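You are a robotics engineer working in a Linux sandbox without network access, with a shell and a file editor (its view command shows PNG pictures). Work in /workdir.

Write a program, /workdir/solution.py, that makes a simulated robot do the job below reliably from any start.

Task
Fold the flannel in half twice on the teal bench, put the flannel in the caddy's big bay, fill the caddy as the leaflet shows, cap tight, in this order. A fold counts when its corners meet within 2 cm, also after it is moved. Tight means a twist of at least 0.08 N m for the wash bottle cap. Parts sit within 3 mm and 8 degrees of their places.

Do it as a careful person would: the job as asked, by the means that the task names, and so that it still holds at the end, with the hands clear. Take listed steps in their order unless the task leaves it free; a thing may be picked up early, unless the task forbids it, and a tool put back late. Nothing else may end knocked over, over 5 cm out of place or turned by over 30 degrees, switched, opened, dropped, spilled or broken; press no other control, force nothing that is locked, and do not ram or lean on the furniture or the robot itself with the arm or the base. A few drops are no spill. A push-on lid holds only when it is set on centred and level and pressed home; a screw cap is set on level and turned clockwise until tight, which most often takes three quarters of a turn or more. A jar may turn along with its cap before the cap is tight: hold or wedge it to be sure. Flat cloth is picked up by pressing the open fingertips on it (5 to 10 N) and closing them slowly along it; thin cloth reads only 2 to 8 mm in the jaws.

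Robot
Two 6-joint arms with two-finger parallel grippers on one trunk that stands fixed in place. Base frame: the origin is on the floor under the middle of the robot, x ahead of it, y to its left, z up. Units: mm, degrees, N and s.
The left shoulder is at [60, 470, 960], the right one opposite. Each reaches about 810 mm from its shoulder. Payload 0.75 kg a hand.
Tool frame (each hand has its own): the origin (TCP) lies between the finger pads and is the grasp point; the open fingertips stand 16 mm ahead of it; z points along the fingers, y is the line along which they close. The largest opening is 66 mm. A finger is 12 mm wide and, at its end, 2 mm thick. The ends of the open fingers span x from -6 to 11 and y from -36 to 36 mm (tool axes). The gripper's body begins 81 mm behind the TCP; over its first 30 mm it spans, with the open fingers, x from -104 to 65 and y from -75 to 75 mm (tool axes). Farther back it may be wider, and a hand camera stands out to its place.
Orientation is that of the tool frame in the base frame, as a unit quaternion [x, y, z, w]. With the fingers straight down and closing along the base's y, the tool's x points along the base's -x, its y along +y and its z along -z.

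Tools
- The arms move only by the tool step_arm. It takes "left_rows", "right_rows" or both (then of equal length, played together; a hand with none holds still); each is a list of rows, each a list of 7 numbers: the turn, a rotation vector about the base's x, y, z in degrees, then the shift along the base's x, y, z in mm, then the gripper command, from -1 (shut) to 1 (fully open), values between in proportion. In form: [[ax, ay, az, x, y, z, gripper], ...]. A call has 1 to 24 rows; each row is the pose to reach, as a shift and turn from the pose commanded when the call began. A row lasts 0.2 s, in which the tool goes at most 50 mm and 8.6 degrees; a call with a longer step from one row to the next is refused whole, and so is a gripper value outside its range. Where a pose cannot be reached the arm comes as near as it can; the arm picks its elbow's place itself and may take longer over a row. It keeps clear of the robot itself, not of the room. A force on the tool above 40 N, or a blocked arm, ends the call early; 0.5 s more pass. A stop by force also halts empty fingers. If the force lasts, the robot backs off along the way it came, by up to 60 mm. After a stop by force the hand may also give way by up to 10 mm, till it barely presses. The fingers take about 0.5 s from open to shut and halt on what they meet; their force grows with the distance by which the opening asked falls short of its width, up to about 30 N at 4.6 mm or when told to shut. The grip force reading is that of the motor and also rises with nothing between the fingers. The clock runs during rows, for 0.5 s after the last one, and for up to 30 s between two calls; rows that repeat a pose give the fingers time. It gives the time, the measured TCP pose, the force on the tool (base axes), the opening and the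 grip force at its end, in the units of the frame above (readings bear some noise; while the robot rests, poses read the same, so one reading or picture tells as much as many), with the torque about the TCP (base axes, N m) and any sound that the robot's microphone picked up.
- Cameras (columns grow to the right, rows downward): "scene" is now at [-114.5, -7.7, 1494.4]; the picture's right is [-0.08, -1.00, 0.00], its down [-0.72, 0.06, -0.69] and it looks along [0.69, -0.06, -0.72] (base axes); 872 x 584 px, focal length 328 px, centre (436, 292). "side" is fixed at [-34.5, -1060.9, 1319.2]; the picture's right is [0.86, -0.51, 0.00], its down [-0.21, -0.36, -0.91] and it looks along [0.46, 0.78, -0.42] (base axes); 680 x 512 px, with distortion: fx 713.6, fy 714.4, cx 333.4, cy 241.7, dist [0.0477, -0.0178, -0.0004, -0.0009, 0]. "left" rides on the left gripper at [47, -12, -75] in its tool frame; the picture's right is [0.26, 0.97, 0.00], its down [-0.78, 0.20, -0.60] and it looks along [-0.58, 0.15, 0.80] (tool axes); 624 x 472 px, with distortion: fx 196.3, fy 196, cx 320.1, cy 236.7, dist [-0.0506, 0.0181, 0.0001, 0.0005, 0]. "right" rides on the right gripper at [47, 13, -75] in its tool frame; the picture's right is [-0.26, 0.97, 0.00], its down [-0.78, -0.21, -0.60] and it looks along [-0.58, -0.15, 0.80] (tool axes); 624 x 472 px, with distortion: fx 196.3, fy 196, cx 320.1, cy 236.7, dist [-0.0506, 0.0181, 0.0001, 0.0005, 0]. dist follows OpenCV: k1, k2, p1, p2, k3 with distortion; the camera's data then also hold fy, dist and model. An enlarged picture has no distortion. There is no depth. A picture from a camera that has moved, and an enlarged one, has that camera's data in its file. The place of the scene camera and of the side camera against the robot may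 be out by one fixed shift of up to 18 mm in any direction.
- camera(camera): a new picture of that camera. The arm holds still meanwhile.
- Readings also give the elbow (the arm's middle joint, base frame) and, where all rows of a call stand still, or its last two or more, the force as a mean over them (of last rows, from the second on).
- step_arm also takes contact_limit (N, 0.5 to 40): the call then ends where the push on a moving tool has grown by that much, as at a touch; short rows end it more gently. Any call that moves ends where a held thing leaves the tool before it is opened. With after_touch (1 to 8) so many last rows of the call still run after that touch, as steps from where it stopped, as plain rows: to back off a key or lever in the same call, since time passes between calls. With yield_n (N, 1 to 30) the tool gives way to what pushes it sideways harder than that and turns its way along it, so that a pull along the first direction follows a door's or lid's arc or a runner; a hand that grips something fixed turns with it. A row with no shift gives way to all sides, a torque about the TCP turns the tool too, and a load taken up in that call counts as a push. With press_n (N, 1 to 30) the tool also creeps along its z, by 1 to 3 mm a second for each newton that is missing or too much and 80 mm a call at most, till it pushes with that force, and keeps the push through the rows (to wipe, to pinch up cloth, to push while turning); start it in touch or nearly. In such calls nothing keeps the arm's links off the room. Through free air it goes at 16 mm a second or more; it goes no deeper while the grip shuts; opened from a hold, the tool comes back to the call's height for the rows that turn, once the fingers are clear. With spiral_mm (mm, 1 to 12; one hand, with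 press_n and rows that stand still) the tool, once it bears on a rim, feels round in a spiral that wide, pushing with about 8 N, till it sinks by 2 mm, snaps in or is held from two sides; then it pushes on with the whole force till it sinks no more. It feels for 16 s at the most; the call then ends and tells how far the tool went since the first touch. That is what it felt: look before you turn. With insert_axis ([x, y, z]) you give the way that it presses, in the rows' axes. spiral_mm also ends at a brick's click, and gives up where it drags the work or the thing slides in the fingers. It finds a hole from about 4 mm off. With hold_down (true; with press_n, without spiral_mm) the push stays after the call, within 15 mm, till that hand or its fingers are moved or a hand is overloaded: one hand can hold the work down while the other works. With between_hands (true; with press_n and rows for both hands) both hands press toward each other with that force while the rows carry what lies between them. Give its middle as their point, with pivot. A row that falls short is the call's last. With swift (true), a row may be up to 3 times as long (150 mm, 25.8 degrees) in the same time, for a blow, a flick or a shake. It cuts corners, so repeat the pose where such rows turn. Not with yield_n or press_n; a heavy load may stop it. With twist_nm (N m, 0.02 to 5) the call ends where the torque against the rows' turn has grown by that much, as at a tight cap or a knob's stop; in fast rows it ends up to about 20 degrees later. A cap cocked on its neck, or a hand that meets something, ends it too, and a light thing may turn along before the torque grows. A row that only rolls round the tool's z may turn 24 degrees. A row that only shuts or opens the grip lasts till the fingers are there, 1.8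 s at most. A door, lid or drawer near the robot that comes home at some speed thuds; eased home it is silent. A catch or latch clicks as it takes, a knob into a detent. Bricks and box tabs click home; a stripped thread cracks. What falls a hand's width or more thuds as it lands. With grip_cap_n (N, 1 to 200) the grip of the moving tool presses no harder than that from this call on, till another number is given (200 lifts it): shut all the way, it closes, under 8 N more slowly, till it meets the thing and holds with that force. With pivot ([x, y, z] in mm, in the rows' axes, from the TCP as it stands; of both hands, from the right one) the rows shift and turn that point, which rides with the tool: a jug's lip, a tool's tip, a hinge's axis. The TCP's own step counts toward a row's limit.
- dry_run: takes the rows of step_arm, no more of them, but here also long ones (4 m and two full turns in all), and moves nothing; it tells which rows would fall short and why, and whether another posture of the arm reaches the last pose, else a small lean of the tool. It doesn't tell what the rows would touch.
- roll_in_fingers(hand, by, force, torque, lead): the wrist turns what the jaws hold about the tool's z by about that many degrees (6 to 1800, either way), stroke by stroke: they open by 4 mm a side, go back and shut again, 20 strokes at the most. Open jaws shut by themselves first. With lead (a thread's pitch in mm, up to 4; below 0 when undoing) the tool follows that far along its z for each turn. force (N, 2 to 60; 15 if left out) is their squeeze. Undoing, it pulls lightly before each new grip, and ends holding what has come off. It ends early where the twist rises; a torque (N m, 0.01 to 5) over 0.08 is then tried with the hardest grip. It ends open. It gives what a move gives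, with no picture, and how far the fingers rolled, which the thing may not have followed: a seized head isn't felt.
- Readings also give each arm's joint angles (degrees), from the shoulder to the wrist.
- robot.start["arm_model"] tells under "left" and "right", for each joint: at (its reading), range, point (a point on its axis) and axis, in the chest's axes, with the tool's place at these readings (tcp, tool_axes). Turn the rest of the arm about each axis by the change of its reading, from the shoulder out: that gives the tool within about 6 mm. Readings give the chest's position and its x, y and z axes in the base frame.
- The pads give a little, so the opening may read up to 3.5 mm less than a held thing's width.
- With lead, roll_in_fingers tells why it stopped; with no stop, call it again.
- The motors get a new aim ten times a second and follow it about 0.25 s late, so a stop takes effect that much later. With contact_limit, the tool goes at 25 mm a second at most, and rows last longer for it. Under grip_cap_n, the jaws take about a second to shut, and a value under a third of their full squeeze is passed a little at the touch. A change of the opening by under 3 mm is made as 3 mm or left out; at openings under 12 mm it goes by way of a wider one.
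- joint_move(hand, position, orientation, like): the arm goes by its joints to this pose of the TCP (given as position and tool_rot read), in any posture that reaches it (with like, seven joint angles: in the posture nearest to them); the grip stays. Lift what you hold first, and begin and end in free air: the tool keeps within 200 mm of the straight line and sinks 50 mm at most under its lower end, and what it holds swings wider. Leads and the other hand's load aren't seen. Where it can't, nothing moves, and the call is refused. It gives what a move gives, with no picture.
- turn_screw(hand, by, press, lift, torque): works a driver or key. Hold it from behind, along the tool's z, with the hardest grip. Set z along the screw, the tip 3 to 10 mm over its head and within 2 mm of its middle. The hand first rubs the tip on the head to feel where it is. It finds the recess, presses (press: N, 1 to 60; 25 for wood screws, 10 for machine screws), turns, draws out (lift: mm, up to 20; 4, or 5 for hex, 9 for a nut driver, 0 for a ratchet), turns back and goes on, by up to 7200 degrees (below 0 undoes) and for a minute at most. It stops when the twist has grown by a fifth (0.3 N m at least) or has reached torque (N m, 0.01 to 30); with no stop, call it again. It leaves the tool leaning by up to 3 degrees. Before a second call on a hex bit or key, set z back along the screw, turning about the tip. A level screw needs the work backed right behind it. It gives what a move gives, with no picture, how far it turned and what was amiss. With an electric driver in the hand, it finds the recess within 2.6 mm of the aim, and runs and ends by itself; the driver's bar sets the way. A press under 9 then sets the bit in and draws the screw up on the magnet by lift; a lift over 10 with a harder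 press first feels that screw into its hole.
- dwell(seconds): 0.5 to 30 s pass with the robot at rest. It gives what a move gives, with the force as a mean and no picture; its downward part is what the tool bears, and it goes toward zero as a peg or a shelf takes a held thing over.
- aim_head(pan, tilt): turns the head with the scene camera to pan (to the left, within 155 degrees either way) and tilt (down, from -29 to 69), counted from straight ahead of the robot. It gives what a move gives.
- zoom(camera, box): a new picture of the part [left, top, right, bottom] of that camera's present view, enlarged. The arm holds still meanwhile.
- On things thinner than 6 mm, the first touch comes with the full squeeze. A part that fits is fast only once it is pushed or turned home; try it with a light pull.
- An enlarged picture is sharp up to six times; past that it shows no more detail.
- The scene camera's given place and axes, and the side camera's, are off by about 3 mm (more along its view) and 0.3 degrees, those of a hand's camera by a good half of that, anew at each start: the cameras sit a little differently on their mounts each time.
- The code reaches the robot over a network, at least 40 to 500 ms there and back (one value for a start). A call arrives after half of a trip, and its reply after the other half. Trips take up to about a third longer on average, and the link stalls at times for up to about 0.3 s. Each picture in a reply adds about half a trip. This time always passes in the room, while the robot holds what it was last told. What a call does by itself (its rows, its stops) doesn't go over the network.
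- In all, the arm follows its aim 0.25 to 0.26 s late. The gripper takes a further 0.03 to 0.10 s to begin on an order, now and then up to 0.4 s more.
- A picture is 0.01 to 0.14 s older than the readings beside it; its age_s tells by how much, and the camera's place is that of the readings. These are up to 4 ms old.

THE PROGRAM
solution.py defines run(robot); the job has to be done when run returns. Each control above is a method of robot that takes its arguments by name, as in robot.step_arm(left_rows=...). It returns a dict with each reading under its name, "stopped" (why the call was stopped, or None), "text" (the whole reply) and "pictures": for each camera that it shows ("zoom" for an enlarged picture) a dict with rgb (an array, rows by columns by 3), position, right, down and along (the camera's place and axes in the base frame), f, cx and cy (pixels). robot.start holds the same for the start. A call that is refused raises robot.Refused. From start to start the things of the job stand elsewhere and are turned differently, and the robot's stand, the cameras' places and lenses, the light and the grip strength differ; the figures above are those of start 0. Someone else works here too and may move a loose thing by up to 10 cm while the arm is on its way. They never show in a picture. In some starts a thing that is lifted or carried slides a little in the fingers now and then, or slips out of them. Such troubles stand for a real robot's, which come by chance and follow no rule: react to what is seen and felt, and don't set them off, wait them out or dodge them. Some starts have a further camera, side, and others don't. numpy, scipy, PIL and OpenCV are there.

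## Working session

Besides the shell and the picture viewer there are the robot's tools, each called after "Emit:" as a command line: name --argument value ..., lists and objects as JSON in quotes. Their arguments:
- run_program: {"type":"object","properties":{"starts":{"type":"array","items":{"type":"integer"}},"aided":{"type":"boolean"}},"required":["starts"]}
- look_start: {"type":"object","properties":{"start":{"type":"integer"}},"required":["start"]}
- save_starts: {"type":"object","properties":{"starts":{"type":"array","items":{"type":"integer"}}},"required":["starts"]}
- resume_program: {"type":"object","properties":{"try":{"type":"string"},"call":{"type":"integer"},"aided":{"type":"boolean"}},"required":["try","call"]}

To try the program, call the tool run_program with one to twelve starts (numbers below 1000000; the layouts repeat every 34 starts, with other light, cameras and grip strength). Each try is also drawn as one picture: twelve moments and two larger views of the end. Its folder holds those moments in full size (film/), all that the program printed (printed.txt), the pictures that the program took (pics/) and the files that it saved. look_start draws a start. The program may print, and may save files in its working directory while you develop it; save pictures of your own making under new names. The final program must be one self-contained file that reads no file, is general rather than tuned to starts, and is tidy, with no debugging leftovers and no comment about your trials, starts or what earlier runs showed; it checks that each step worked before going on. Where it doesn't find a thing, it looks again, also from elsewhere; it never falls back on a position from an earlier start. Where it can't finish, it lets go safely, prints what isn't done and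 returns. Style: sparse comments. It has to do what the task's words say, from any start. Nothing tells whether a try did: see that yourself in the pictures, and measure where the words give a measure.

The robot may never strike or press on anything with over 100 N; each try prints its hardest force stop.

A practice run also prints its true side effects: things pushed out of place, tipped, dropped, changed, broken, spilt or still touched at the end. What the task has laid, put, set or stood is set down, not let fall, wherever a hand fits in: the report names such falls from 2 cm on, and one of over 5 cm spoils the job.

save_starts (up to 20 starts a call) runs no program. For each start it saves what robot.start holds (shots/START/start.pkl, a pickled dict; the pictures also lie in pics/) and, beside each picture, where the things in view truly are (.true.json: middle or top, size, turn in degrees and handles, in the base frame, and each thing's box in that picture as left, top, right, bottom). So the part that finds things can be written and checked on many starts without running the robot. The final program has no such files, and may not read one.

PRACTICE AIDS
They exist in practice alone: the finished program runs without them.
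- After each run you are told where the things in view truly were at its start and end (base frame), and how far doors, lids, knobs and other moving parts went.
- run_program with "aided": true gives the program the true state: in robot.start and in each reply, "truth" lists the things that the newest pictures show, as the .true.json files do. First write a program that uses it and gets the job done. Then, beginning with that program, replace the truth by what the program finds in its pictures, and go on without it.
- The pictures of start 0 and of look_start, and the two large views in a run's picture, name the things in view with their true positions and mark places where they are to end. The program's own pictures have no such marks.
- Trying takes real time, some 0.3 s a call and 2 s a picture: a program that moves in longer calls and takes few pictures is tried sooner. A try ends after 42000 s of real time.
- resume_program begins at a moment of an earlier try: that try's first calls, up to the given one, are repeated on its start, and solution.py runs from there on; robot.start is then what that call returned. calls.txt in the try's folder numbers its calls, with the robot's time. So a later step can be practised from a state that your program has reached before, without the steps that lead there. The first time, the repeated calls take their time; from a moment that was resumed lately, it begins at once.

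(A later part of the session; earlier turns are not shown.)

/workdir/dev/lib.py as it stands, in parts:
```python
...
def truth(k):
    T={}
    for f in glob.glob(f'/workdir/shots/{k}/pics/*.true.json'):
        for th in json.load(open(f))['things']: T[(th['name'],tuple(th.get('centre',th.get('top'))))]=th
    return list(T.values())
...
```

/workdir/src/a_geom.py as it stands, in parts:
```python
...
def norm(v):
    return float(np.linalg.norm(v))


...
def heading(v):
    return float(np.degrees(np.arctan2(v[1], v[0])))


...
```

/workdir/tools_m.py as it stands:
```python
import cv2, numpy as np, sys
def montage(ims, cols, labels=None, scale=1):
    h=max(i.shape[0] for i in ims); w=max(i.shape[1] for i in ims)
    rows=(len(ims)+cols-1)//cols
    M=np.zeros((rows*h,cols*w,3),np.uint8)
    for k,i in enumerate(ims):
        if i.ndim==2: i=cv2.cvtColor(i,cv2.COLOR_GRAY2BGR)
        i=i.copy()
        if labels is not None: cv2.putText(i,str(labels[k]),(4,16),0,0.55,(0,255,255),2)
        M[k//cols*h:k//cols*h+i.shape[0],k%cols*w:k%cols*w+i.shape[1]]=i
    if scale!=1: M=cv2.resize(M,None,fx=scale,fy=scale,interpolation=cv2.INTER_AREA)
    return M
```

```bash
cd /workdir; cat src/c_fit.py src/d_shapes.py; cat show.py build.py dev/lib.py
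```

```text
# ---------------------------------------------------------------- fitting models to edges

# One finger and its carriage, as convex pieces in the tool frame, counted from its inner face.
FINGER = [
    np.array([[x, y, z] for ends, y, z in [((-1, 9.2), -1, 14.7), ((-1, 9.2), 3.5, 14.7), ((-23, 21), 4, -46),
                                           ((-21, 19), 28, -40)] for x in ends]),
    np.array([[x, y, z] for ends, z in [((-23, 22), -42), ((-28, 29.5), -55), ((-24, 22), -76)] for x in ends
              for y in (4, 29)]),
]


def profiles(image, pixels, normals, offsets, along=(-1, 0, 1)):
    """Samples of the image across each edge."""
    tangents = np.stack([-normals[:, 1], normals[:, 0]], 1)
    line = pixels[:, None] + normals[:, None] * offsets[None, :, None]
    return sum(cv2.remap(image, (line + k * tangents[:, None]).astype(np.float32), None, cv2.INTER_LINEAR,
                         borderMode=cv2.BORDER_REPLICATE) for k in along) / len(along)


def find_edges(image, pixels, normals, reach, least):
    """The nearest strong step along each normal: a rise in a grey image, any change in a colour one."""
    offsets = np.arange(-reach - 2.5, reach + 2.6, 0.5)
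    slope = 2 * ndimage.gaussian_filter1d(profiles(image, pixels, normals, offsets), 1.6, axis=1, order=1)
    if slope.ndim == 3:
        slope = np.sqrt((slope ** 2).mean(2))
    peak = (slope[:, 1:-1] >= slope[:, :-2]) & (slope[:, 1:-1] >= slope[:, 2:]) & (slope[:, 1:-1] > least)
    score = peak * np.sqrt(np.maximum(slope[:, 1:-1], 0)) * np.exp(-0.7 * (offsets[1:-1] / reach) ** 2)
    k = score[:, 4:-4].argmax(1) + 5
    rows = np.arange(len(pixels))
    a, b, c = slope[rows, k - 1], slope[rows, k], slope[rows, k + 1]
    found = offsets[k] + 0.25 * np.clip((a - c) / np.minimum(a - 2 * b + c, -1e-6), -1, 1)
    return found, peak[rows, k - 1]


def edge_normals(view, points, tangents):
    pixels = view.project(points)
    t = unit(view.project(points + 0.3 * tangents) - pixels)
    return pixels, np.stack([-t[:, 1], t[:, 0]], 1)


class Fit:
    """A model's pose in a view, refined from a guess with covariance cov by laying its edges on the picture's."""

    def __init__(self, view, T, cov, stages, guess=None, near=0.8):
        self.T, self.cov, self.share, self.count = T, cov, 0.0, 0
        guess = T if guess is None else guess
        prior = np.linalg.inv(cov)
        for edges, image, reach, least in stages:
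            local, pixels, normals = edges(view, self.T)
            total = len(local)
            if total < 15:
                return
            offset, found = find_edges(image, pixels, normals, reach, least)
            if found.sum() < 12:
                return
            local, normals = local[found], normals[found]
            target = pixels[found] + normals * offset[found, None]
            for scale in (0.5, 0.3, 0.2, 0.15):
                points = apply(self.T, local)
                pixels = view.project(points)
                miss = ((target - pixels) * normals).sum(1)
                pull = np.stack([((view.project(points + 0.01 * e) - pixels) * normals).sum(1)
                                 for e in np.eye(3)], 1) * 100
                J = np.c_[pull, np.cross(points - self.T[:3, 3], pull)]
                # Neighbouring edge points err together, so each counts for less.
                weight = 0.5 / (1 + (miss / (scale * max(reach, 2.5))) ** 2) / max(1, reach / 3) ** 2
                self.info = J.T @ (J * weight[:, None])
                step = np.linalg.solve(self.info + prior, J.T @ (weight * miss) + prior @ gap(guess, self.T))
                self.T = nudged(self.T, step)
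        self.cov = np.linalg.inv(self.info + prior)
        self.count = int((np.abs(miss - J @ step) < near).sum())
        self.share = self.count / total


def fit_fingers(view, mount, width):
    """The camera's true place on the hand, from the outline of the open fingertips; None if they don't show."""
    heel, toe = vec(-0.44, width / 2 - 0.68, 14.15), vec(8.64, width / 2 - 0.68, 14.15)
    lines = [(heel, toe - heel, np.linspace(0.15, 0.85, 7)), (heel, vec(-0.358, 0.098, -1), np.linspace(2, 40, 14)),
             (toe + vec(0, 3.53, 0), vec(0.215, 0.392, -1), np.linspace(2, 22, 9))]
    local, tangents, cores = np.array([np.array([start + way * k, unit(way), (0, width / 2 + 4, -4)]) * (1, side, 1)
                                       for side in (-1, 1) for start, way, steps in lines
                                       for k in steps]).transpose(1, 0, 2)

    def edges(view, T):
        pixels, normals = edge_normals(view, apply(T, local), tangents)
        outward = np.sign(((pixels - view.project(apply(T, cores))) * normals).sum(1))
        return local, pixels, normals * outward[:, None]

    view = copy.copy(view)
    view.T = mount
    grey = 16 * np.sqrt(view.rgb.max(2).astype(np.float32))
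    M = lever(-mount[:3, 3])
    fit = Fit(view, np.eye(4), M @ spread(2.0, 0.2) @ M.T, [(edges, grey, reach, 3) for reach in (9, 7, 5, 3, 2)])
    return inv(fit.T) @ mount if fit.share > 0.8 else None


# ---------------------------------------------------------------- the caddy (its own frame, z from the bench)

FLOOR, RIM = 13.0, 22.0
BAY = vec(66.5, 0, 8)
SHORT_PEG, TALL_PEG, SOCKET = vec(-68, 60, FLOOR), vec(-68, -4, FLOOR), vec(-62, -64, FLOOR)
LONG_FRAME, SQUARE_FRAME = vec(-130, 36, FLOOR), vec(-127, -64, FLOOR)
OUTLINE = np.array([[-165, -103, 0], [165, -103, 0], [165, 103, 0], [-165, 103, 0]], float)


def frame_walls(centre, a, b, wall, foot, top):
    x, y = centre[:2]
    return [[[x - a, y - b, foot], [x - a + wall, y + b, top]], [[x + a - wall, y - b, foot], [x + a, y + b, top]],
            [[x - a, y - b, foot], [x + a, y - b + wall, top]], [[x - a, y + b - wall, foot], [x + a, y + b, top]]]


WALLS = np.array(frame_walls((0, 0), 165, 103, 6, 0, RIM) + [[[-31.9, -97, FLOOR], [-26.2, 97, RIM - 0.05]]]
                 + frame_walls(LONG_FRAME, 21.8, 54.8, 3.9, FLOOR, RIM - 0.05)
                 + frame_walls(SQUARE_FRAME, 22.57, 22.57, 3.9, FLOOR, 28), float)
SOLIDS = np.concatenate([WALLS, [[[-26, -97, 0], [159, 97, 8]], [[-159, -97, 0], [-26, 97, FLOOR]]]])


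def wall_edges(step=4.0):
    lines = [(vec(-159, s * 97, FLOOR), vec(-32, s * 97, FLOOR)) for s in (-1, 1)]
    lines.append((vec(-159, -97, FLOOR), vec(-159, 97, FLOOR)))
    for low, high in WALLS:
        corners = box_corners(low, high)
        lines += [(corners[i], corners[i | bit]) for i in range(8) for bit in (1, 2, 4) if not i & bit]
    points, tangents = [], []
    for a, b in lines:
        count = max(1, int(norm(b - a) / step))
        points += [a + (b - a) * (k + 0.5) / count for k in range(count)]
        tangents += [unit(b - a)] * count
    return np.array(points), np.array(tangents)


WALL_POINTS, WALL_TANGENTS = wall_edges()


def first_hit(boxes, eye, rays):
    rays = np.where(np.abs(rays) < 1e-9, 1e-9, rays)[:, None]
    a, b = (boxes[None, :, 0] - eye) / rays, (boxes[None, :, 1] - eye) / rays
    near, far = np.minimum(a, b).max(-1), np.maximum(a, b).min(-1)
    near = np.where((near <= far) & (near > 0), near, 1e6)
    return np.where(near.min(1) < 1e6, near.argmin(1), -1), near.min(1)


def caddy_edges(view, T, creases=True):
    """The caddy's visible edges, with normals that point to the brighter wood."""
    pixels, normals = edge_normals(view, apply(T, WALL_POINTS), WALL_TANGENTS @ T[:3, :3].T)
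    eye = apply(inv(T), view.eye)
    keep = np.nonzero(view.sees(pixels))[0]
    to = WALL_POINTS[keep] - eye
    keep = keep[first_hit(SOLIDS, eye, unit(to))[1] > np.linalg.norm(to, axis=1) - 0.05]
    pixels, normals = pixels[keep], normals[keep]

    def level(offset):
        rays = view.rays(pixels + normals * offset) @ T[:3, :3]
        solid, distance = first_hit(SOLIDS, eye, rays)
        top = creases & (eye[2] + rays[:, 2] * distance > SOLIDS[solid, 1, 2] - 1e-3)
        return np.where((solid < 0) | (solid > len(WALLS)), 0, np.where(solid == len(WALLS), -1, 1 + top))

    a, b = level(0.3), level(-0.3)
    clear = (a != b) & (a >= 0) & (b >= 0) & (a == level(2.0)) & (b == level(-2.0))
    return WALL_POINTS[keep][clear], pixels[clear], (normals * np.where(a > b, 1, -1)[:, None])[clear]


def caddy_outline(view, T):
    return caddy_edges(view, T, creases=False)


def fit_caddy(view, T, cov):
    """Finds the caddy near T; where the guess is loose, tries turns of the view first."""
    rgb = view.rgb.astype(np.float32)
    if view.f[0] > 600:
        rgb = cv2.GaussianBlur(rgb, (0, 0), 0.9)
    hue, wood = rgb[..., 0] - rgb[..., 1], rgb[..., 0] - 0.6 * rgb[..., 1]
    fine = [(caddy_edges, wood, reach, 2.5) for reach in (2.5, 2, 2)]
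    local, pixels, normals = caddy_outline(view, T)
    if len(local) < 30:
        return Fit(view, T, cov, [])
    points = apply(T, local[::len(local) // 150 + 1])
    normals = normals[::len(local) // 150 + 1]
    root = np.linalg.cholesky(cov)
    drift = np.mean(sum(((view.project(apply(nudged(T, d), local)) - pixels) ** 2).sum(1) for d in root.T)) ** 0.5
    starts = [T]
    if drift > 3:
        soft = cv2.GaussianBlur(hue, (0, 0), max(2.0, drift / 8))
        slope = np.dstack([cv2.Sobel(soft, cv2.CV_32F, 1, 0), cv2.Sobel(soft, cv2.CV_32F, 0, 1)])
        slope /= np.linalg.norm(slope, axis=2, keepdims=True) + 12
        draws = np.random.default_rng(0).normal(size=(6000, 6)) @ root.T * 1.2
        for shrink in (0.35, 0.15, 0):
            arm = points - T[:3, 3]
            swing = np.cross(draws[:, None, 3:], arm)
            moved = points + draws[:, None, :3] + swing + np.cross(draws[:, None, 3:], swing) / 2
            at = np.clip(view.project(moved), 0, view.size - 1).round().astype(int)
            order = np.argsort(-(slope[at[..., 1], at[..., 0]] * normals).sum((1, 2)))
            best = draws[order[:20]]
            draws = np.repeat(best, 150, 0) + np.random.default_rng(1).normal(size=(3000, 6)) @ root.T * shrink
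        starts += [nudged(T, d) for d in best[[0, 4, 12]]]
    rough = [(caddy_outline, hue, reach, 2.0) for reach in ((8, 6, 4, 3) if drift > 3 else (4, 3))]
    fits = []
    for start in starts[::-1]:
        fits.append(Fit(view, start, cov, rough + fine, guess=T))
        if fits[-1].share > 0.85:
            break
    return max(fits, key=lambda fit: fit.count)


def spot_caddy(view):
    """The caddy's rough pose from a wide view, by matching its plan."""
    plan = Plan((100, -650), (900, 500), 4.0)
    flat, valid = plan.warp(view, BENCH + 14)
    patch = Plan((-185, -185), (185, 185), 1.0)
    best = (-1.0, None)
    for yaw in range(-45, 46, 3):
        turn = flat_pose(0, 0, yaw, 0)
        picture = np.full(patch.shape + (3,), (70, 110, 100), np.float32)
        for (low, high), colour in zip(SOLIDS[::-1], [(45, 58, 48), (165, 115, 70)] + [(175, 120, 72)] * len(WALLS)):
            picture[patch.fill(apply(turn, box_corners(low, high)[[0, 2, 6, 4]]))] = colour
        inside = patch.fill(apply(turn, OUTLINE * 1.12)).astype(np.float32)
        picture, inside = (cv2.resize(a, (93, 93), interpolation=cv2.INTER_AREA) for a in (picture, inside))
        score = cv2.matchTemplate(flat, picture, cv2.TM_CCOEFF_NORMED, mask=np.dstack([inside] * 3))
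        score = np.nan_to_num(score, posinf=0, neginf=0) * valid[46:-46, 46:-46]
        cell = np.unravel_index(score.argmax(), score.shape)
        if score[cell] > best[0]:
            best = (float(score[cell]), flat_pose(*plan.world(np.add(cell, 46)), yaw))
    return best
# ---------------------------------------------------------------- the parts: shapes (z from the foot) and colours

def lathe(*profile):
    return np.concatenate([ring(radius, z, 48) for radius, z in profile])


def block(a, b, low, high, rounding):
    ball = np.concatenate([ring(np.cos(t), np.sin(t), 16) for t in np.linspace(-np.pi / 2, np.pi / 2, 7)])
    middle, half = vec(0, 0, (low + high) / 2), vec(a, b, (high - low) / 2) - rounding
    signs = box_corners((-1, -1, -1), (1, 1, 1))
    return np.concatenate([middle + half * s + rounding * ball[(ball * s >= -1e-9).all(1)] for s in signs])


class Kind:
    """pieces: convex, top first. skin: those that bear its colour. colour: the bounds of its hue, strength and
    brightness (see tones). turn: after how many degrees it looks the same, 0 if round. label: a gap in the colour."""

    def __init__(self, pieces, skin, colour, turn=0, label=0):
        self.pieces, self.skin, self.colour = pieces, np.concatenate(pieces[skin]), colour
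        self.turn, self.label = turn, label
        self.points = np.concatenate(pieces)
        self.half, self.height = self.points[:, :2].max(0), self.points[:, 2].max()
        self.box = box_corners(np.r_[-self.half, 0], np.r_[self.half, self.height])
        self.middle = UP * (self.skin[:, 2].min() + self.skin[:, 2].max()) / 2
        self.on_side = pose(UP * self.half[1], rot((0, np.pi / 2, 0))) @ pose(-self.middle)

    def either_way(self, T):
        """T, and for a part that lies on its side also T turned end for end."""
        return [T, T @ pose(2 * self.middle, np.diag([1, -1, -1]))] if lies(T) else [T]


def lies(T):
    return T[2, 2] < 0.7


def as_level_as(T, guess):
    return nudged(guess, gap(T, guess) * vec(1, 1, 1, 0, 0, 1))


def standing_doubt(kind, T, shift, rise, turn):
    """The root of the covariance of a part's pose that rests on something level."""
    turn = turn if kind.turn or lies(T) else 0.01
    return lever(-T[:3, :3] @ kind.middle) @ np.diag(vec(shift, shift, rise, 0.3 * DEG, 0.3 * DEG, turn * DEG))


KINDS = {
    "bottle": Kind([lathe((5.5, 80), (8, 77), (8, 65)), block(18, 18, 0, 65, 3.8)],
                   slice(1, 2), ((70, 145), (0.2, 2), (-2, 1)), 90, 40),
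    "velvet brush": Kind([block(50, 17, 7, 36, 4.8), block(48.5, 15.5, 0, 7.5, 1)],
                         slice(0, 2), ((-36, 14), (0.28, 1.05), (-2, 0.15)), 180),
    "weight": Kind([lathe((13, 36), (14, 35)), lathe((14, 35), (14, 22)), lathe((23.3, 22), (24, 21.3)),
                    lathe((24, 21.3), (24, 0.7), (23.3, 0))], slice(0, 4), ((-105, -48), (0.4, 4), (-2, 1))),
    "stylus brush": Kind([lathe((6.8, 40), (12.3, 35.7), (12.3, 19.8)), lathe((4.65, 19.8), (4.65, 3), (2.8, 0))],
                         slice(0, 1), ((-13, 16), (0.68, 4), (-2, 1))),
    "stand": Kind([lathe((5.7, 17)), lathe((20, 17)), lathe((20, 17), (20, 0))],
                  slice(1, 3), ((-50, -24), (0.32, 1.1), (-1.5, 1)), label=14),
    "adapter": Kind([lathe((4.05, 17.7)), lathe((18.5, 18), (19, 17.5)), lathe((19, 17.5), (19, 0))],
                    slice(1, 2), ((-40, 40), (0.14, 0.4), (-0.35, 2))),
    "cap": Kind([lathe((12.1, 18), (13.6, 15.3), (13.6, 0))], slice(0, 1), ((-40, 40), (0.13, 0.4), (-0.4, 2))),
}


def tones(view):
    """Each pixel against the teal bench: the direction and the size of its change in log(R/G) and log(B/G),
    and its change in log(G)."""
    if not hasattr(view, "tones"):
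        level = np.log(cv2.GaussianBlur(view.rgb.astype(np.float32), (0, 0), 0.7) + 12)
        t = np.dstack([level[..., 0] - level[..., 1], level[..., 2] - level[..., 1], level[..., 1]])
        some, teal = t[::4, ::4].reshape(-1, 3), vec(-0.22, -0.07, 4.9)
        bench = some[(np.abs(some - teal) < (0.15, 0.12, 0.5)).all(1)]
        t -= (np.median(bench, 0) if len(bench) > len(some) / 12 else teal).astype(np.float32)
        view.tones = np.degrees(np.arctan2(t[..., 1], t[..., 0])), np.hypot(t[..., 0], t[..., 1]), t[..., 2]
    return view.tones


def coloured(view, colour):
    like = (~view.hidden).astype(np.float32)
    for value, (low, high), edge in zip(tones(view), colour, (6, 0.06, 0.2)):
        like *= np.clip(np.minimum(value - low, high - value) / edge + 0.5, 0, 1)
    return like


def closed(mask, radius):
    pad = int(radius) + 2
    grown = cv2.distanceTransform(np.pad(~mask, pad, constant_values=True).astype(np.uint8), cv2.DIST_L2, 5) <= radius
    return cv2.distanceTransform(grown.astype(np.uint8), cv2.DIST_L2, 5)[pad:-pad, pad:-pad] > radius


def likeness(view, kind, near):
    like = coloured(view, kind.colour)
    if kind.label:
        like = np.maximum(like, closed(cv2.blur(like, (3, 3)) > 0.5, kind.label / 2 * view.scale(near)) & ~view.hidden)
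    return like


def outline_of(pieces, view, T, step=4.0):
    """Points on the outlines of convex pieces, each of which hides those after it, with outward normals."""
    found, covered = [], np.zeros(view.hidden.shape, np.uint8)
    for piece in pieces:
        pixels = np.clip(view.project(apply(T, piece)), -3000, 3000)
        hull = cv2.convexHull(pixels.astype(np.float32), returnPoints=False).ravel()
        loop = np.r_[hull, hull[0]]
        sides = np.diff(pixels[loop], axis=0)
        run = np.r_[0, np.cumsum(np.linalg.norm(sides, axis=1) + 1e-9)]
        count = int(np.clip(run[-1] / step, 16, 400))
        at = np.arange(0.5, count) * run[-1] / count
        local = np.stack([np.interp(at, run, piece[loop, k]) for k in range(3)], 1)
        side = unit(sides[np.searchsorted(run, at) - 1])
        spots = view.project(apply(T, local))
        keep = view.sees(spots) & (view.pick(covered, spots) == 0)
        found.append((local[keep], spots[keep], np.c_[side[:, 1], -side[:, 0]][keep]))
        polygon = pixels[hull].round().astype(np.int32)
        cv2.fillConvexPoly(covered, polygon, 1)
        cv2.polylines(covered, [polygon], True, 1, 3)
    return [np.concatenate(column) for column in zip(*found)]


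def seek(view, kind, like, T, root):
    """Draws poses about T (root: the root of their covariance) until the outline parts the kind's colour from
    the rest. Returns how well it does so, from 0 to 1, and the pose."""
    rng, scale, score = np.random.default_rng(0), view.scale(T[:3, 3]), 0.0
    for shrink, band in ((1, 4.5), (0.5, 3.2), (0.25, 2.2), (0.1, 1.8)):
        local, _, normals = outline_of([kind.skin], view, T, 3 * scale)
        if len(local) < 8:
            return 0.0, T
        draws = rng.normal(size=(500, root.shape[1])) @ root.T * shrink
        draws[0] = 0
        arm = local @ T[:3, :3].T
        swing = np.cross(draws[:, None, 3:], arm)
        pixels = view.project(T[:3, 3] + arm + draws[:, None, :3] + swing + np.cross(draws[:, None, 3:], swing) / 2)
        steps = [normals * max(band * scale, 1.2) * share for share in (0.4, 1)]
        scores = sum((view.pick(like, pixels - d) - view.pick(like, pixels + d)) * view.sees(pixels + d, 0)
                     for d in steps).mean(1) / 2
        score, T = float(scores.max()), nudged(T, draws[scores.argmax()])
    inner = view.project(apply(T, np.concatenate([local + (local.mean(0) - local) * s for s in (0.2, 0.4, 0.6)])))
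    seen = view.sees(inner, 0)
    return score * min(1, 1.25 * view.pick(like, inner[seen]).sum() / max(seen.sum(), 1)), T


def fit_part(view, kind, T, cov, guess=None):
    scale = view.scale(T[:3, 3])
    image = 16 * np.sqrt(cv2.GaussianBlur(view.rgb.astype(np.float32), (0, 0), max(0.6, scale / 5)))

    def edges(view, T):
        return outline_of(kind.pieces, view, T, max(2.0, scale))

    stages = [(edges, image, max(2.0, np.round(2 * reach * scale) / 2), 1.5) for reach in (1.8, 1.2, 0.8, 0.6)]
    return Fit(view, T, cov, stages, guess, near=max(0.8, 0.3 * scale))


def locate(view, kind, guess, root):
    """The best fit of a part about guess (root: the root of its covariance), and how much of its colour is there."""
    like = likeness(view, kind, guess[:3, 3])
    cov = root @ root.T
    fits = [fit_part(view, kind, guess, cov)]
    for width in (0.5, 1.0):
        if max(fit.share for fit in fits) < 0.8:
            fits.append(fit_part(view, kind, seek(view, kind, like, guess, root * width)[1], cov, guess))
    best = max(fits, key=lambda fit: fit.share + 0.04 * (fit is fits[0]))
    return best, seek(view, kind, like, best.T, np.diag(vec(0.3, 0.3, 0.3, 0, 0, 0)))[0]


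def spot_parts(view, kind, low, high, lying=False, most=5):
    """Fits of the parts of this kind that seem to stand (or lie) within these bounds, with their scores."""
    like = likeness(view, kind, np.r_[np.add(low, high)[:2] / 2, BENCH])
    plan, rest = Plan(low, high, 3.0), kind.on_side if lying else np.eye(4)
    flat, valid = plan.warp(view, BENCH + apply(rest, kind.middle)[2], cv2.GaussianBlur(like, (0, 0), 1.0))
    size = np.sqrt(apply(rest, kind.skin)[:, :2].max(0).prod()) / 3
    blob = cv2.GaussianBlur(flat * valid, (0, 0), 0.7 * size) - 0.7 * cv2.GaussianBlur(flat * valid, (0, 0), 2 * size)
    peaks = np.argwhere((blob > 0.08) & (blob >= ndimage.maximum_filter(blob, 9)))
    found = []
    for cell in sorted(peaks, key=lambda cell: -blob[tuple(cell)])[:most]:
        starts = [flat_pose(*plan.world(cell), yaw) @ rest for yaw in range(0, 180 if lying else kind.turn or 1, 30)]
        hits = [seek(view, kind, like, T, standing_doubt(kind, T, 7, 0, 12)) for T in starts]
        for score, T in sorted(hits, key=lambda hit: -hit[0])[:3 if lying else 1]:
            for T in kind.either_way(T) if score > 0.42 and view.sees(view.project(apply(T, kind.middle)), 0) else []:
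                root = standing_doubt(kind, T, 3, 1, 8)
                fit = fit_part(view, kind, T, root @ root.T)
                fit.T = as_level_as(fit.T, T)
                found.append((score, fit))
    return [(score, fit) for score, fit in found if fit.share > 0.38]
#!/usr/bin/env python3
"""show.py RUN [cols width first last] : notes + montage of all pictures of a run (wide scene zooms are cropped)"""
import sys,glob,cv2,os,re
from tools_m import montage
a=sys.argv[1].split('_'); d=sorted(glob.glob(f'/workdir/runs/{int(a[0]):03d}_*'+('start'+a[1] if len(a)>1 else '')))[0]
if os.environ.get('Q')!='1': print(re.sub(r'(?m)^\[(\d+) \d+s\] ',r'\1 ',open(d+'/notes.txt').read()))
cols=int(sys.argv[2]) if len(sys.argv)>2 else 4; w=int(sys.argv[3]) if len(sys.argv)>3 else 360
fs=sorted(glob.glob(d+'/pics/*.png'),key=lambda f:int(os.path.basename(f).split('_')[0])); fs=[f for f in fs if not os.path.basename(f).startswith('000')]
if len(sys.argv)>4: fs=[fs[i] for i in eval('list(range(len(fs)))[%s]'%sys.argv[4])] if ':' in sys.argv[4] else [fs[int(i)] for i in sys.argv[4].split(',')]
def rd(f):
    a=cv2.imread(f); c=os.environ.get('CROP')
    if c and a.shape[1]>800: c=[int(x) for x in c.split(',')]; a=a[c[1]:c[3],c[0]:c[2]]
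    return a
ims=[cv2.resize(rd(f),(w,int(w*.72)),interpolation=cv2.INTER_AREA) for f in fs]
if ims: cv2.imwrite('/workdir/tmp/a.png',montage(ims,cols,[os.path.basename(f)[:-4] for f in fs],1.0))
print(len(fs),'pictures')
#!/usr/bin/env python3
"""build.py final | build.py exp/x.py [checkpoint.pkl]"""
import sys, glob, re, base64, zlib, pickle
parts = [open(f).read().rstrip('\n') for f in sorted(glob.glob('/workdir/src/[a-y]_*.py'))]
if sys.argv[1] == 'final':
    text = '\n\n\n'.join(parts + [open('/workdir/src/z_main.py').read()])
    text = '\n'.join(l for l in text.split('\n') if not l.rstrip().endswith('#dev'))
else:
    state = ''
    if len(sys.argv) > 2:
        raw = open(sys.argv[2], 'rb').read(); state = base64.b64encode(zlib.compress(raw)).decode()
        print('resume at call', pickle.loads(raw)['call'])
    text = '\n\n\n'.join(parts + [open('/workdir/dev/harness.py').read(), 'STATE = %r' % state, open(sys.argv[1]).read()])
compile(text, 'solution.py', 'exec')
open('/workdir/solution.py', 'w').write(text); print(len(text.split('\n')), 'lines')
import sys,glob,os,json,pickle,time
sys.path.insert(0,'/workdir')
from tools_m import montage
for _f in sorted(glob.glob('/workdir/src/[a-y]_*.py')): exec(compile(open(_f).read(),_f,'exec'))
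np.set_printoptions(linewidth=200,suppress=True,precision=2)
def load_pic(path):
    d=json.load(open(path[:-4]+'.json')); d['rgb']=np.ascontiguousarray(cv2.imread(path)[...,::-1]); return d
def shot(k): return pickle.load(open(f'/workdir/shots/{k}/start.pkl','rb'))
def truth(k):
    T={}
    for f in glob.glob(f'/workdir/shots/{k}/pics/*.true.json'):
        for th in json.load(open(f))['things']: T[(th['name'],tuple(th.get('centre',th.get('top'))))]=th
    return list(T.values())
def save(im,name='a'): cv2.imwrite(f'/workdir/tmp/{name}.png',im)
def bgr(a): return np.ascontiguousarray(np.clip(a,0,255).astype(np.uint8)[...,::-1])
def dots(view,px,K=2,box=None,im=None,col=(255,255,255)):
    box=np.array(box if box is not None else [0,0,*view.size]).astype(int)
    if im is None: im=cv2.resize(bgr(view.rgb[box[1]:box[3],box[0]:box[2]]),None,fx=K,fy=K,interpolation=cv2.INTER_CUBIC)
    for u in px: cv2.circle(im,tuple(int(a) for a in (u-box[:2]+.5)*K),1,col,-1)
    return im
def note(*a): print(*a)
def load_log(run):
    d=glob.glob(f'/workdir/runs/{run:03d}_*')[0]
    return d,pickle.load(open(d+'/log.pkl','rb'))
def keep_view(*a,**k): pass
def checkpoint(*a): pass
def cloth_note(*a,**k): pass
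class Fake:
    pass
def run_dir(run,start=None): return sorted(glob.glob(f'/workdir/runs/{run:03d}_*'+('start%d'%start if start is not None else '')))[0]
def kept_views(run,start=None,calls=None):
    """[(view, extras)] for keep_view() calls of a run"""
    d=run_dir(run,start); pics={}
    for f in glob.glob(d+'/pics/*.png'):
        j=json.load(open(f[:-4]+'.json')); pics[f]=j
    out=[]
    for f in sorted(glob.glob(d+'/view_*.pkl')):
        if calls is not None and int(f[-7:-4]) not in calls: continue
        k=pickle.load(open(f,'rb')); v=View.__new__(View); v.__dict__.update(k.pop('view')[1])
        if 'jpg' in v.__dict__:
            import zlib
            v.rgb=cv2.imdecode(v.__dict__.pop('jpg'),1); v.hidden=np.unpackbits(np.frombuffer(zlib.decompress(v.hidden),np.uint8))[:v.rgb[...,0].size].reshape(v.rgb.shape[:2])>0
        if 'rgb' not in v.__dict__:
            g=min(pics,key=lambda g:norm(np.array(pics[g]['position'])-v.told[:3,3])+abs(pics[g]['f']-v.f[0])+abs(pics[g]['cx']-.5-v.c[0]))
            v.rgb=np.ascontiguousarray(cv2.imread(g)[...,::-1])
        if 'hidden' not in v.__dict__: v.hidden=np.zeros(v.rgb.shape[:2],bool)
        k['file']=f; out.append((v,k))
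    return out
```

```bash
cd /workdir; cat > dev/fl1.py <<'EOF'
from lib import *
for k in range(34):
    T=truth(k); f=[t for t in T if t['name']=='flannel'][0]; c=[t for t in T if t['name']=='record care caddy'][0]
    P=np.array(f['own_corners'])[:,:2]
    R=np.array([60,-470]);L=np.array([60,470])
    print(k,'caddy',np.round(c['centre'][:2]).astype(int),'A',P[0].round().astype(int),'D',P[1].round().astype(int),'C',P[2].round().astype(int),'B',P[3].round().astype(int),'yaw %.0f'%heading(np.r_[P[3]-P[0],0]),'rD %.0f lA %.0f'%(norm(P[1]-R),norm(P[0]-L)), 'edge', round(c['centre'][0]-205))
EOF
cd dev; python3 fl1.py
```

```text
0 caddy [435 -70] A [231 368] D [333  84] C [621 180] B [519 465] yaw 19 rD 618 lA 199 edge 230
1 caddy [435 -20] A [309 461] D [306 159] C [610 150] B [613 453] yaw -2 rD 675 lA 249 edge 230
2 caddy [ 435 -120] A [301 303] D [347   6] C [647  44] B [602 343] yaw 8 rD 556 lA 293 edge 230
3 caddy [485 -70] A [360 440] D [314 141] C [613  89] B [659 388] yaw -10 rD 662 lA 301 edge 280
4 caddy [485 -70] A [383 433] D [345 134] C [646  89] B [684 389] yaw -8 rD 668 lA 325 edge 280
5 caddy [ 535 -170] A [325 294] D [388  -1] C [686  56] B [624 352] yaw 11 rD 572 lA 318 edge 330
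6 caddy [485 -70] A [321 427] D [351 127] C [654 151] B [623 452] yaw 5 rD 664 lA 265 edge 280
7 caddy [385 -70] A [246 423] D [245 121] C [549 115] B [549 417] yaw -1 rD 619 lA 192 edge 180
8 caddy [ 485 -170] A [279 246] D [364 -44] C [657  36] B [572 326] yaw 15 rD 523 lA 313 edge 280
9 caddy [ 435 -120] A [327 381] D [310  80] C [613  57] B [630 358] yaw -4 rD 604 lA 281 edge 230
10 caddy [ 435 -120] A [281 398] D [250  98] C [552  60] B [583 361] yaw -7 rD 599 lA 232 edge 230
11 caddy [485 -70] A [358 441] D [315 143] C [615  93] B [658 392] yaw -9 rD 664 lA 299 edge 280
12 caddy [435 -20] A [228 450] D [269 151] C [571 186] B [529 486] yaw 7 rD 655 lA 169 edge 230
13 caddy [385 -70] A [224 346] D [281  50] C [580 100] B [523 397] yaw 10 rD 565 lA 206 edge 180
14 caddy [ 435 -170] A [253 264] D [375 -12] C [655 105] B [534 381] yaw 23 rD 556 lA 282 edge 230
15 caddy [435 -20] A [254 497] D [261 195] C [565 197] B [557 499] yaw 0 rD 695 lA 196 edge 230
16 caddy [ 485 -170] A [378 339] D [333  40] C [633 -12] B [678 287] yaw -10 rD 578 lA 344 edge 280
17 caddy [ 435 -120] A [316 427] D [298 126] C [600 101] B [619 403] yaw -5 rD 642 lA 260 edge 230
18 caddy [ 435 -120] A [274 366] D [258  65] C [561  42] B [577 344] yaw -4 rD 570 lA 238 edge 230
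19 caddy [ 435 -120] A [233 310] D [306  17] C [602  84] B [529 377] yaw 13 rD 546 lA 236 edge 230
20 caddy [485 -70] A [349 423] D [344 121] C [647 109] B [653 411] yaw -2 rD 656 lA 293 edge 280
21 caddy [435 -20] A [260 433] D [321 137] C [620 193] B [559 489] yaw 11 rD 661 lA 203 edge 230
22 caddy [435 -20] A [275 479] D [329 183] C [629 231] B [575 528] yaw 9 rD 706 lA 215 edge 230
23 caddy [ 435 -120] A [289 303] D [327   4] C [629  35] B [591 335] yaw 6 rD 544 lA 283 edge 230
24 caddy [385 -70] A [210 385] D [301  98] C [592 184] B [501 472] yaw 17 rD 617 lA 172 edge 180
25 caddy [ 485 -170] A [385 338] D [351  38] C [652  -3] B [686 297] yaw -8 rD 585 lA 351 edge 280
26 caddy [435 -20] A [334 488] D [333 186] C [637 180] B [637 482] yaw -1 rD 711 lA 275 edge 230
27 caddy [ 485 -120] A [309 382] D [356  84] C [657 126] B [610 424] yaw 8 rD 628 lA 264 edge 280
28 caddy [ 485 -170] A [315 249] D [357 -50] C [658 -14] B [617 285] yaw 7 rD 514 lA 337 edge 280
29 caddy [485 -70] A [400 491] D [312 202] C [600 107] B [689 396] yaw -18 rD 718 lA 341 edge 280
30 caddy [ 435 -120] A [252 368] D [329  76] C [624 148] B [547 440] yaw 14 rD 609 lA 217 edge 230
31 caddy [ 435 -120] A [295 353] D [330  53] C [633  82] B [598 382] yaw 5 rD 589 lA 263 edge 230
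32 caddy [ 435 -120] A [242 321] D [350  39] C [636 141] B [528 424] yaw 20 rD 586 lA 235 edge 230
33 caddy [435 -20] A [298 426] D [304 124] C [608 124] B [602 426] yaw 0 rD 642 lA 242 edge 230
```

```bash
cd /workdir; cat runs/042_start14/notes.txt | cut -c1-220 | head -120
```

```text
[32 60s] outline [[248.0, 264.0], [368.0, -10.0], [638.0, 101.0], [529.0, 380.0]] [314.71 307.34] 22.44
[32 60s]    TRUE flannel [[247, 265, 1], [369, -11, 1], [649, 106, 4], [528, 382, 3]] top 7.00 AB 304 DC 303 max 432
[36 75s]   press [('left', '1.5 need 2.8 lack 0.0 f 10.3'), ('right', '-0.1 need 4.3 lack 0.0 f 1.7')]
[37 78s]   slid [('left', array([-7. ,  4.6,  7.2])), ('right', array([ 6.5,  7. , -1.9]))]
[43 94s] outline [[287.0, 279.0], [362.0, -11.0], [636.0, 99.0], [574.0, 302.0]] [319.24 300.73] 14.37
[43 94s]    TRUE flannel [[287, 280, 1], [364, -13, 1], [643, 103, 4], [574, 304, 3]] top 30.00 AB 288 DC 302 max 398
[47 109s]   press [('left', '-0.1 need 2.8 lack 0.1 f 7.5'), ('right', '-0.2 need 4.2 lack 0.2 f 5.1')]
[48 112s]   slid [('left', array([-7.5,  7.5,  7.7])), ('right', array([ 6. ,  7.3, -2.6]))]
[54 128s] outline [[284.0, 278.0], [353.0, -14.0], [627.0, 96.0], [545.0, 304.0]] [321.34 301.23] 15.50
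[54 128s]    TRUE flannel [[284, 279, 1], [354, -16, 1], [634, 98, 4], [545, 306, 2]] top 31.00 AB 262 DC 302 max 394
[58 143s]   press [('left', '0.1 need 2.8 lack 0.0 f 11.1'), ('right', '-0.2 need 4.1 lack 0.2 f 4.3')]
[59 146s]   slid [('left', array([-8.1,  9.5,  9.9])), ('right', array([ 5.9,  7.5, -2.5]))]
[65 162s] outline [[280.0, 277.0], [346.0, -15.0], [621.0, 93.0], [547.0, 304.0]] [320.8 301.3] 14.74
[65 162s]    TRUE flannel [[280, 279, 1], [347, -17, 1], [628, 96, 4], [546, 306, 2]] top 32.00 AB 267 DC 303 max 393
[69 177s]   press [('left', '0.2 need 2.8 lack 0.0 f 7.1'), ('right', '-0.5 need 4.0 lack 0.5 f 4.7')]
[70 179s]   slid [('left', array([-11.7,  11.7,  13.3])), ('right', array([ 5.2,  7.3, -2.9]))]
[71 181s] CHECKPOINT lined
[74 188s]   corner left [-1.27  0.77  0.  ]
[75 188s]   corner right [-3.26 -1.48  0.  ]
[77 193s]   press [('left', '0.3 need 2.8 lack 0.0 f 22.7'), ('right', '-1.8 need 3.6 lack 1.8 f 3.8')]
[78 194s]   press [('left', '0.2 need 2.8 lack 0.0 f 25.6'), ('right', '-1.8 need 3.6 lack 0.0 f 9.4')]
[78 194s]   tips [('left', array([-0.5 , -0.48,  1.27])), ('right', array([-0.39, -0.09, -0.76]))]
[80 204s]   pinched 2.00 1.70
[85 211s]   under 0.40 [[385.6, 235.5], [429.2, 16.2]]
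[85 211s]    TRUE under [[298, 270, 105], [299, -29, 99], [458, -28, 1], [451, 272, 3]] top 105.00 AB 184 DC 187 max 354
[89 216s]   over 0.35 [[403.6, 264.8], [411.9, -34.5]] [[-18.0, -29.3], [17.3, 50.7]]
[89 216s]    TRUE over [[325, 261, 24], [383, -32, 17], [458, -28, 1], [450, 272, 3]] top 24.00 AB 127 DC 77 max 319
[91 219s]   over 0.38 [[387.0, 277.1], [415.3, -21.0]] [[-1.4, -41.5], [14.0, 37.2]]
[91 219s]    TRUE over [[301, 264, 25], [405, -16, 18], [458, -28, 1], [450, 272, 3]] top 25.00 AB 151 DC 57 max 332
[93 221s]   over 0.38 [[375.1, 278.8], [433.1, -14.9]] [[10.5, -43.3], [-3.9, 31.1]]
[93 221s]    TRUE over [[293, 259, 26], [423, -12, 17], [465, -25, 1], [444, 274, 3]] top 26.00 AB 153 DC 47 max 333
[95 221s] CHECKPOINT over1
[98 229s]   press [('left', '1.2 need 2.8 lack 0.0 f 7.1'), ('right', '-0.1 need 4.4 lack 1.0 f 6.5')]
[99 232s] CHECKPOINT fold1
[104 245s] outline [[275.0, 261.0], [299.0, -37.0], [461.0, -22.0], [441.0, 272.0]] [181.51 305.13] 4.35
[104 245s]    TRUE flannel [[388, 275, 2], [430, 1, 2], [465, -24, 1], [444, 274, 3]] top 17.00 AB 56 DC 43 max 309
[108 260s]   press [('left', '2.2 need 2.8 lack 0.0 f 17.7'), ('right', '-0.1 need 4.2 lack 0.0 f 0.6')]
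[110 268s]   slid [('left', array([-11.9,   7.2,   6.6])), ('right', array([ 4.4,  7.8, -1.8]))]
[111 271s] CHECKPOINT turned
[116 285s] outline [[280.0, 123.0], [292.0, -38.0], [588.0, -19.0], [588.0, 147.0]] [314.38 180.38] 3.38
[116 285s]    TRUE flannel [[596, 35, 1], [317, -4, 3], [293, -39, 1], [592, -21, 1]] top 17.00 AB 56 DC 42 max 312
[119 296s]   corner left [0.84 3.87 0.  ]
[120 296s]   corner right [ 1.9  -2.16  0.  ]
[122 301s]   press [('left', '-0.2 need 3.7 lack 0.1 f 11.6'), ('right', '-1.8 need 5.4 lack 1.7 f 6.3')]
[123 303s]   press [('left', '-0.3 need 3.7 lack 0.2 f 11.9'), ('right', '-1.8 need 5.4 lack 0.1 f 8.6')]
[123 303s]   tips [('left', array([ 2.83, -0.05,  3.87])), ('right', array([ 0.42,  0.89, -0.77]))]
[125 312s]   pinched 2.40 2.40
[130 319s]   under 0.39 [[398.5, 117.2], [414.3, -19.7]]
[130 319s]    TRUE under [[463, 29, 1], [317, 107, 3], [299, -18, 106], [451, -29, 1]] top 106.00 AB 59 DC 163 max 200
[134 324s]   over 0.50 [[405.3, 107.5], [360.7, -36.7]] [[-6.8, 9.7], [53.6, 17.0]]
[134 324s]    TRUE over [[463, 29, 1], [322, 102, 3], [361, -36, 30], [452, -29, 1]] top 30.00 AB 59 DC 146 max 185
[136 328s]   over 0.38 [[454.0, 102.8], [391.0, -34.3]] [[-55.5, 14.4], [23.3, 14.7]]
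[136 328s]    TRUE over [[484, 71, 1], [328, 99, 3], [410, -16, 29], [492, 13, 1]] top 29.00 AB 59 DC 144 max 185
[138 331s]   over 0.36 [[448.3, 137.4], [410.0, -8.6]] [[-49.8, -20.3], [4.3, -11.1]]
[138 331s]    TRUE over [[475, 114, 1], [313, 114, 3], [415, 17, 23], [495, 57, 1]] top 38.00 AB 60 DC 142 max 191
[140 331s] CHECKPOINT over2
[143 340s]   press [('left', '2.9 need 2.8 lack 0.0 f 4.9'), ('right', '-0.7 need 4.3 lack 2.7 f 8.4')]
[144 341s]   press [('left', '2.6 need 2.8 lack 0.0 f 6.2'), ('right', '-0.5 need 4.3 lack 0.0 f 9.1')]
[145 343s] CHECKPOINT fold2
[150 357s] outline [[291.0, 147.0], [347.0, -22.0], [491.0, 54.0], [430.0, 210.0]] [175.41 181.74] 22.83
[150 357s]    TRUE flannel [[482, 113, 1], [339, 119, 4], [450, 22, 6], [498, 54, 1]] top 24.00 AB 61 DC 147 max 172
[153 368s]   corner left [-6.12  5.6   0.  ]
[154 368s]   corner right [-0.02 -4.06  0.  ]
[156 373s]   press [('left', '5.3 need 3.3 lack 0.0 f 0.8'), ('right', '-1.6 need 6.3 lack 1.6 f 1.2')]
[156 373s]   tips [('left', array([-3.07,  1.06,  9.42])), ('right', array([-1.17,  0.14, -0.49]))]
[158 383s]   pinched 0.00 2.70
[160 383s] Traceback (most recent call last):
  File "solution.py", line 1937, in run
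    experiment(restore(robot, st) if st else Job(robot))
    ~~~~~~~~~~^^^^^^^^^^^^^^^^^^^^^^^^^^^^^^^^^^^^^^^^^^
  File "solution.py", line 1959, in experiment
    job.first_fold(); job.turn(); job.second_fold(); job.lay_in_bay()
                                                     ~~~~~~~~~~~~~~^^
  File "solution.py", line 1847, in lay_in_bay
    self.pinch(outline, 4)
    ~~~~~~~~~~^^^^^^^^^^^^
  File "solution.py", line 1774, in pinch
    raise Trouble("the flannel was not caught")
<run_path>.Trouble: the flannel was not caught

[160 383s] END wall 445.85 cpu 7.21
```

View /workdir/start0/pics/000_side.png

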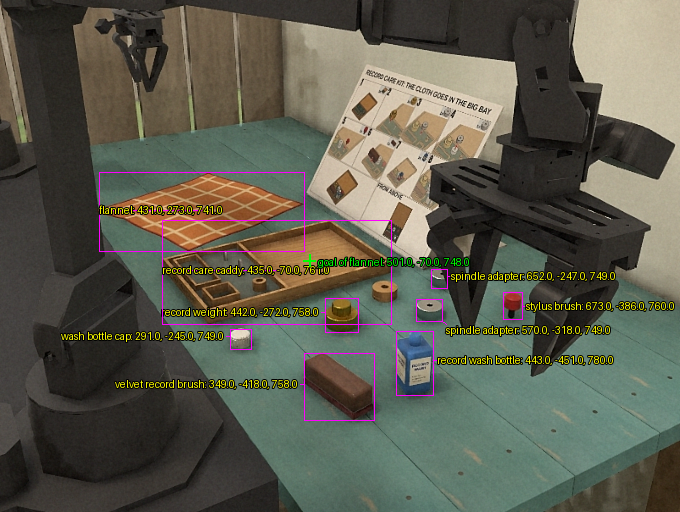

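```bash
cd /workdir; cat dev/calls.py; cd dev; python3 calls.py 42_start14 34 38 left,right 2>&1 | cut -c1-260; python3 calls.py 42_start14 106 111 left,right 2>&1 | cut -c1-260; cat ../exp/c4.py | head -80
```

```text
import sys,pickle,glob,numpy as np
np.set_printoptions(linewidth=200,suppress=True,precision=1)
a=sys.argv[1].split('_'); d=sorted(glob.glob(f'/workdir/runs/{int(a[0]):03d}_*'+('start'+a[1] if len(a)>1 else '')))[0]
lo,hi=int(sys.argv[2]),int(sys.argv[3]); sides=sys.argv[4].split(',') if len(sys.argv)>4 else ['right']
for n,name,kw,r in pickle.load(open(d+'/log.pkl','rb')):
    if lo<=n<=hi:
        s=''
        for side in sides:
            rows=kw.get(side+'_rows')
            if rows: s+=f' {side[0]}rows{len(rows)} last{np.array(rows[-1])}'
            if side+'_position' in r: s+=f" pos{np.array(r[side+'_position'])} w{r[side+'_width']} gf{r[side+'_grasp_force']} F{np.array(r[side+'_wrist_force'])} j6={r[side+'_joint angles'][-1]}"
        print(n,name,{k:v for k,v in kw.items() if 'rows' not in k and k not in('position','orientation','like','box')},s,r.get('stopped') or '', r.get('sound') or '')
Traceback (most recent call last):
  File "/workdir/dev/calls.py", line 3, in <module>
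    a=sys.argv[1].split('_'); d=sorted(glob.glob(f'/workdir/runs/{int(a[0]):03d}_*'+('start'+a[1] if len(a)>1 else '')))[0]
                                ~~~~~~~~~~~~~~~~~~~~~~~~~~~~~~~~~~~~~~~~~~~~~~~~~~~~~~~~~~~~~~~~~~~~~~~~~~~~~~~~~~~~~~~~^^^
IndexError: list index out of range
Traceback (most recent call last):
  File "/workdir/dev/calls.py", line 3, in <module>
    a=sys.argv[1].split('_'); d=sorted(glob.glob(f'/workdir/runs/{int(a[0]):03d}_*'+('start'+a[1] if len(a)>1 else '')))[0]
                                ~~~~~~~~~~~~~~~~~~~~~~~~~~~~~~~~~~~~~~~~~~~~~~~~~~~~~~~~~~~~~~~~~~~~~~~~~~~~~~~~~~~~~~~~^^^
IndexError: list index out of range
exec(open('/workdir/exp/common.py').read())
def experiment(job):
    L, R = job.left, job.right
    W, out, side, force, rows = 36, 5, 9, 4, 3
    A, D, C, B = cloth_truth(job)
    u = unit((B + C - A - D) * vec(1, 1, 0)); v = np.cross(UP, u); yaw = heading(u)
    c = W / 2 - out; pl, pr = A + u * c - v * side, D + u * c + v * side; span = norm(pl - pr)
    T = both(job, at(pl, 50), at(pr, 50), yaw)
    L.swing(T[L], width=W); R.swing(T[R], width=W)
    tour(job, [(at(pl, 6), at(pr, 6), yaw)], speed=80)
    press([L, R], force); shut([L, R], rows)
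    tour(job, [(at(pl, 35), at(pr, 35), yaw)], speed=60)
    cx, cy = job.caddy[:2, 3]; xc = max(cx - 175, 245); yr = cy + 140
    tour(job, [(vec(xc + 30, yr + span, 90), vec(xc + 30, yr, 90), 0), (vec(xc - 20, yr + span, 115), vec(xc - 20, yr, 115), 0)], speed=100)
    A, D, C, B = cloth_truth(job); job.robot.camera(camera='side')
    u = unit(np.cross(B - C, UP) * vec(1, 1, 0)); v = np.cross(UP, u); yaw = heading(u); m = (B + C) / 2
    def stop(back, h): return (at(m - u * back + v * span / 2, h), at(m - u * back - v * span / 2, h), yaw)
    tour(job, [stop(130, 110), stop(80, 70)], speed=80)
    A, D, C, B = cloth_truth(job); job.robot.camera(camera='side')
    u = unit(np.cross(B - C, UP) * vec(1, 1, 0)); v = np.cross(UP, u); yaw = heading(u); m = (B + C) / 2
    tour(job, [stop(45, 35), stop(28, 10)], speed=60)
    cloth_truth(job); L.look(CLOSE); R.look(CLOSE)
    job.fold = (m, u, v, yaw, span)
    checkpoint(job, 'over')
    for w in (12, 22, 34):
        set_widths([L, R], w); L.look(CLOSE); R.look(CLOSE)
    cloth_truth(job)
    tour(job, [stop(-20, 10)], speed=60, width=50); L.look(CLOSE); R.look(CLOSE)
    tour(job, [stop(-20, 80)], speed=100)
    job.park(R); job.park(L); cloth_truth(job)
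    checkpoint(job, 'fold1')
```

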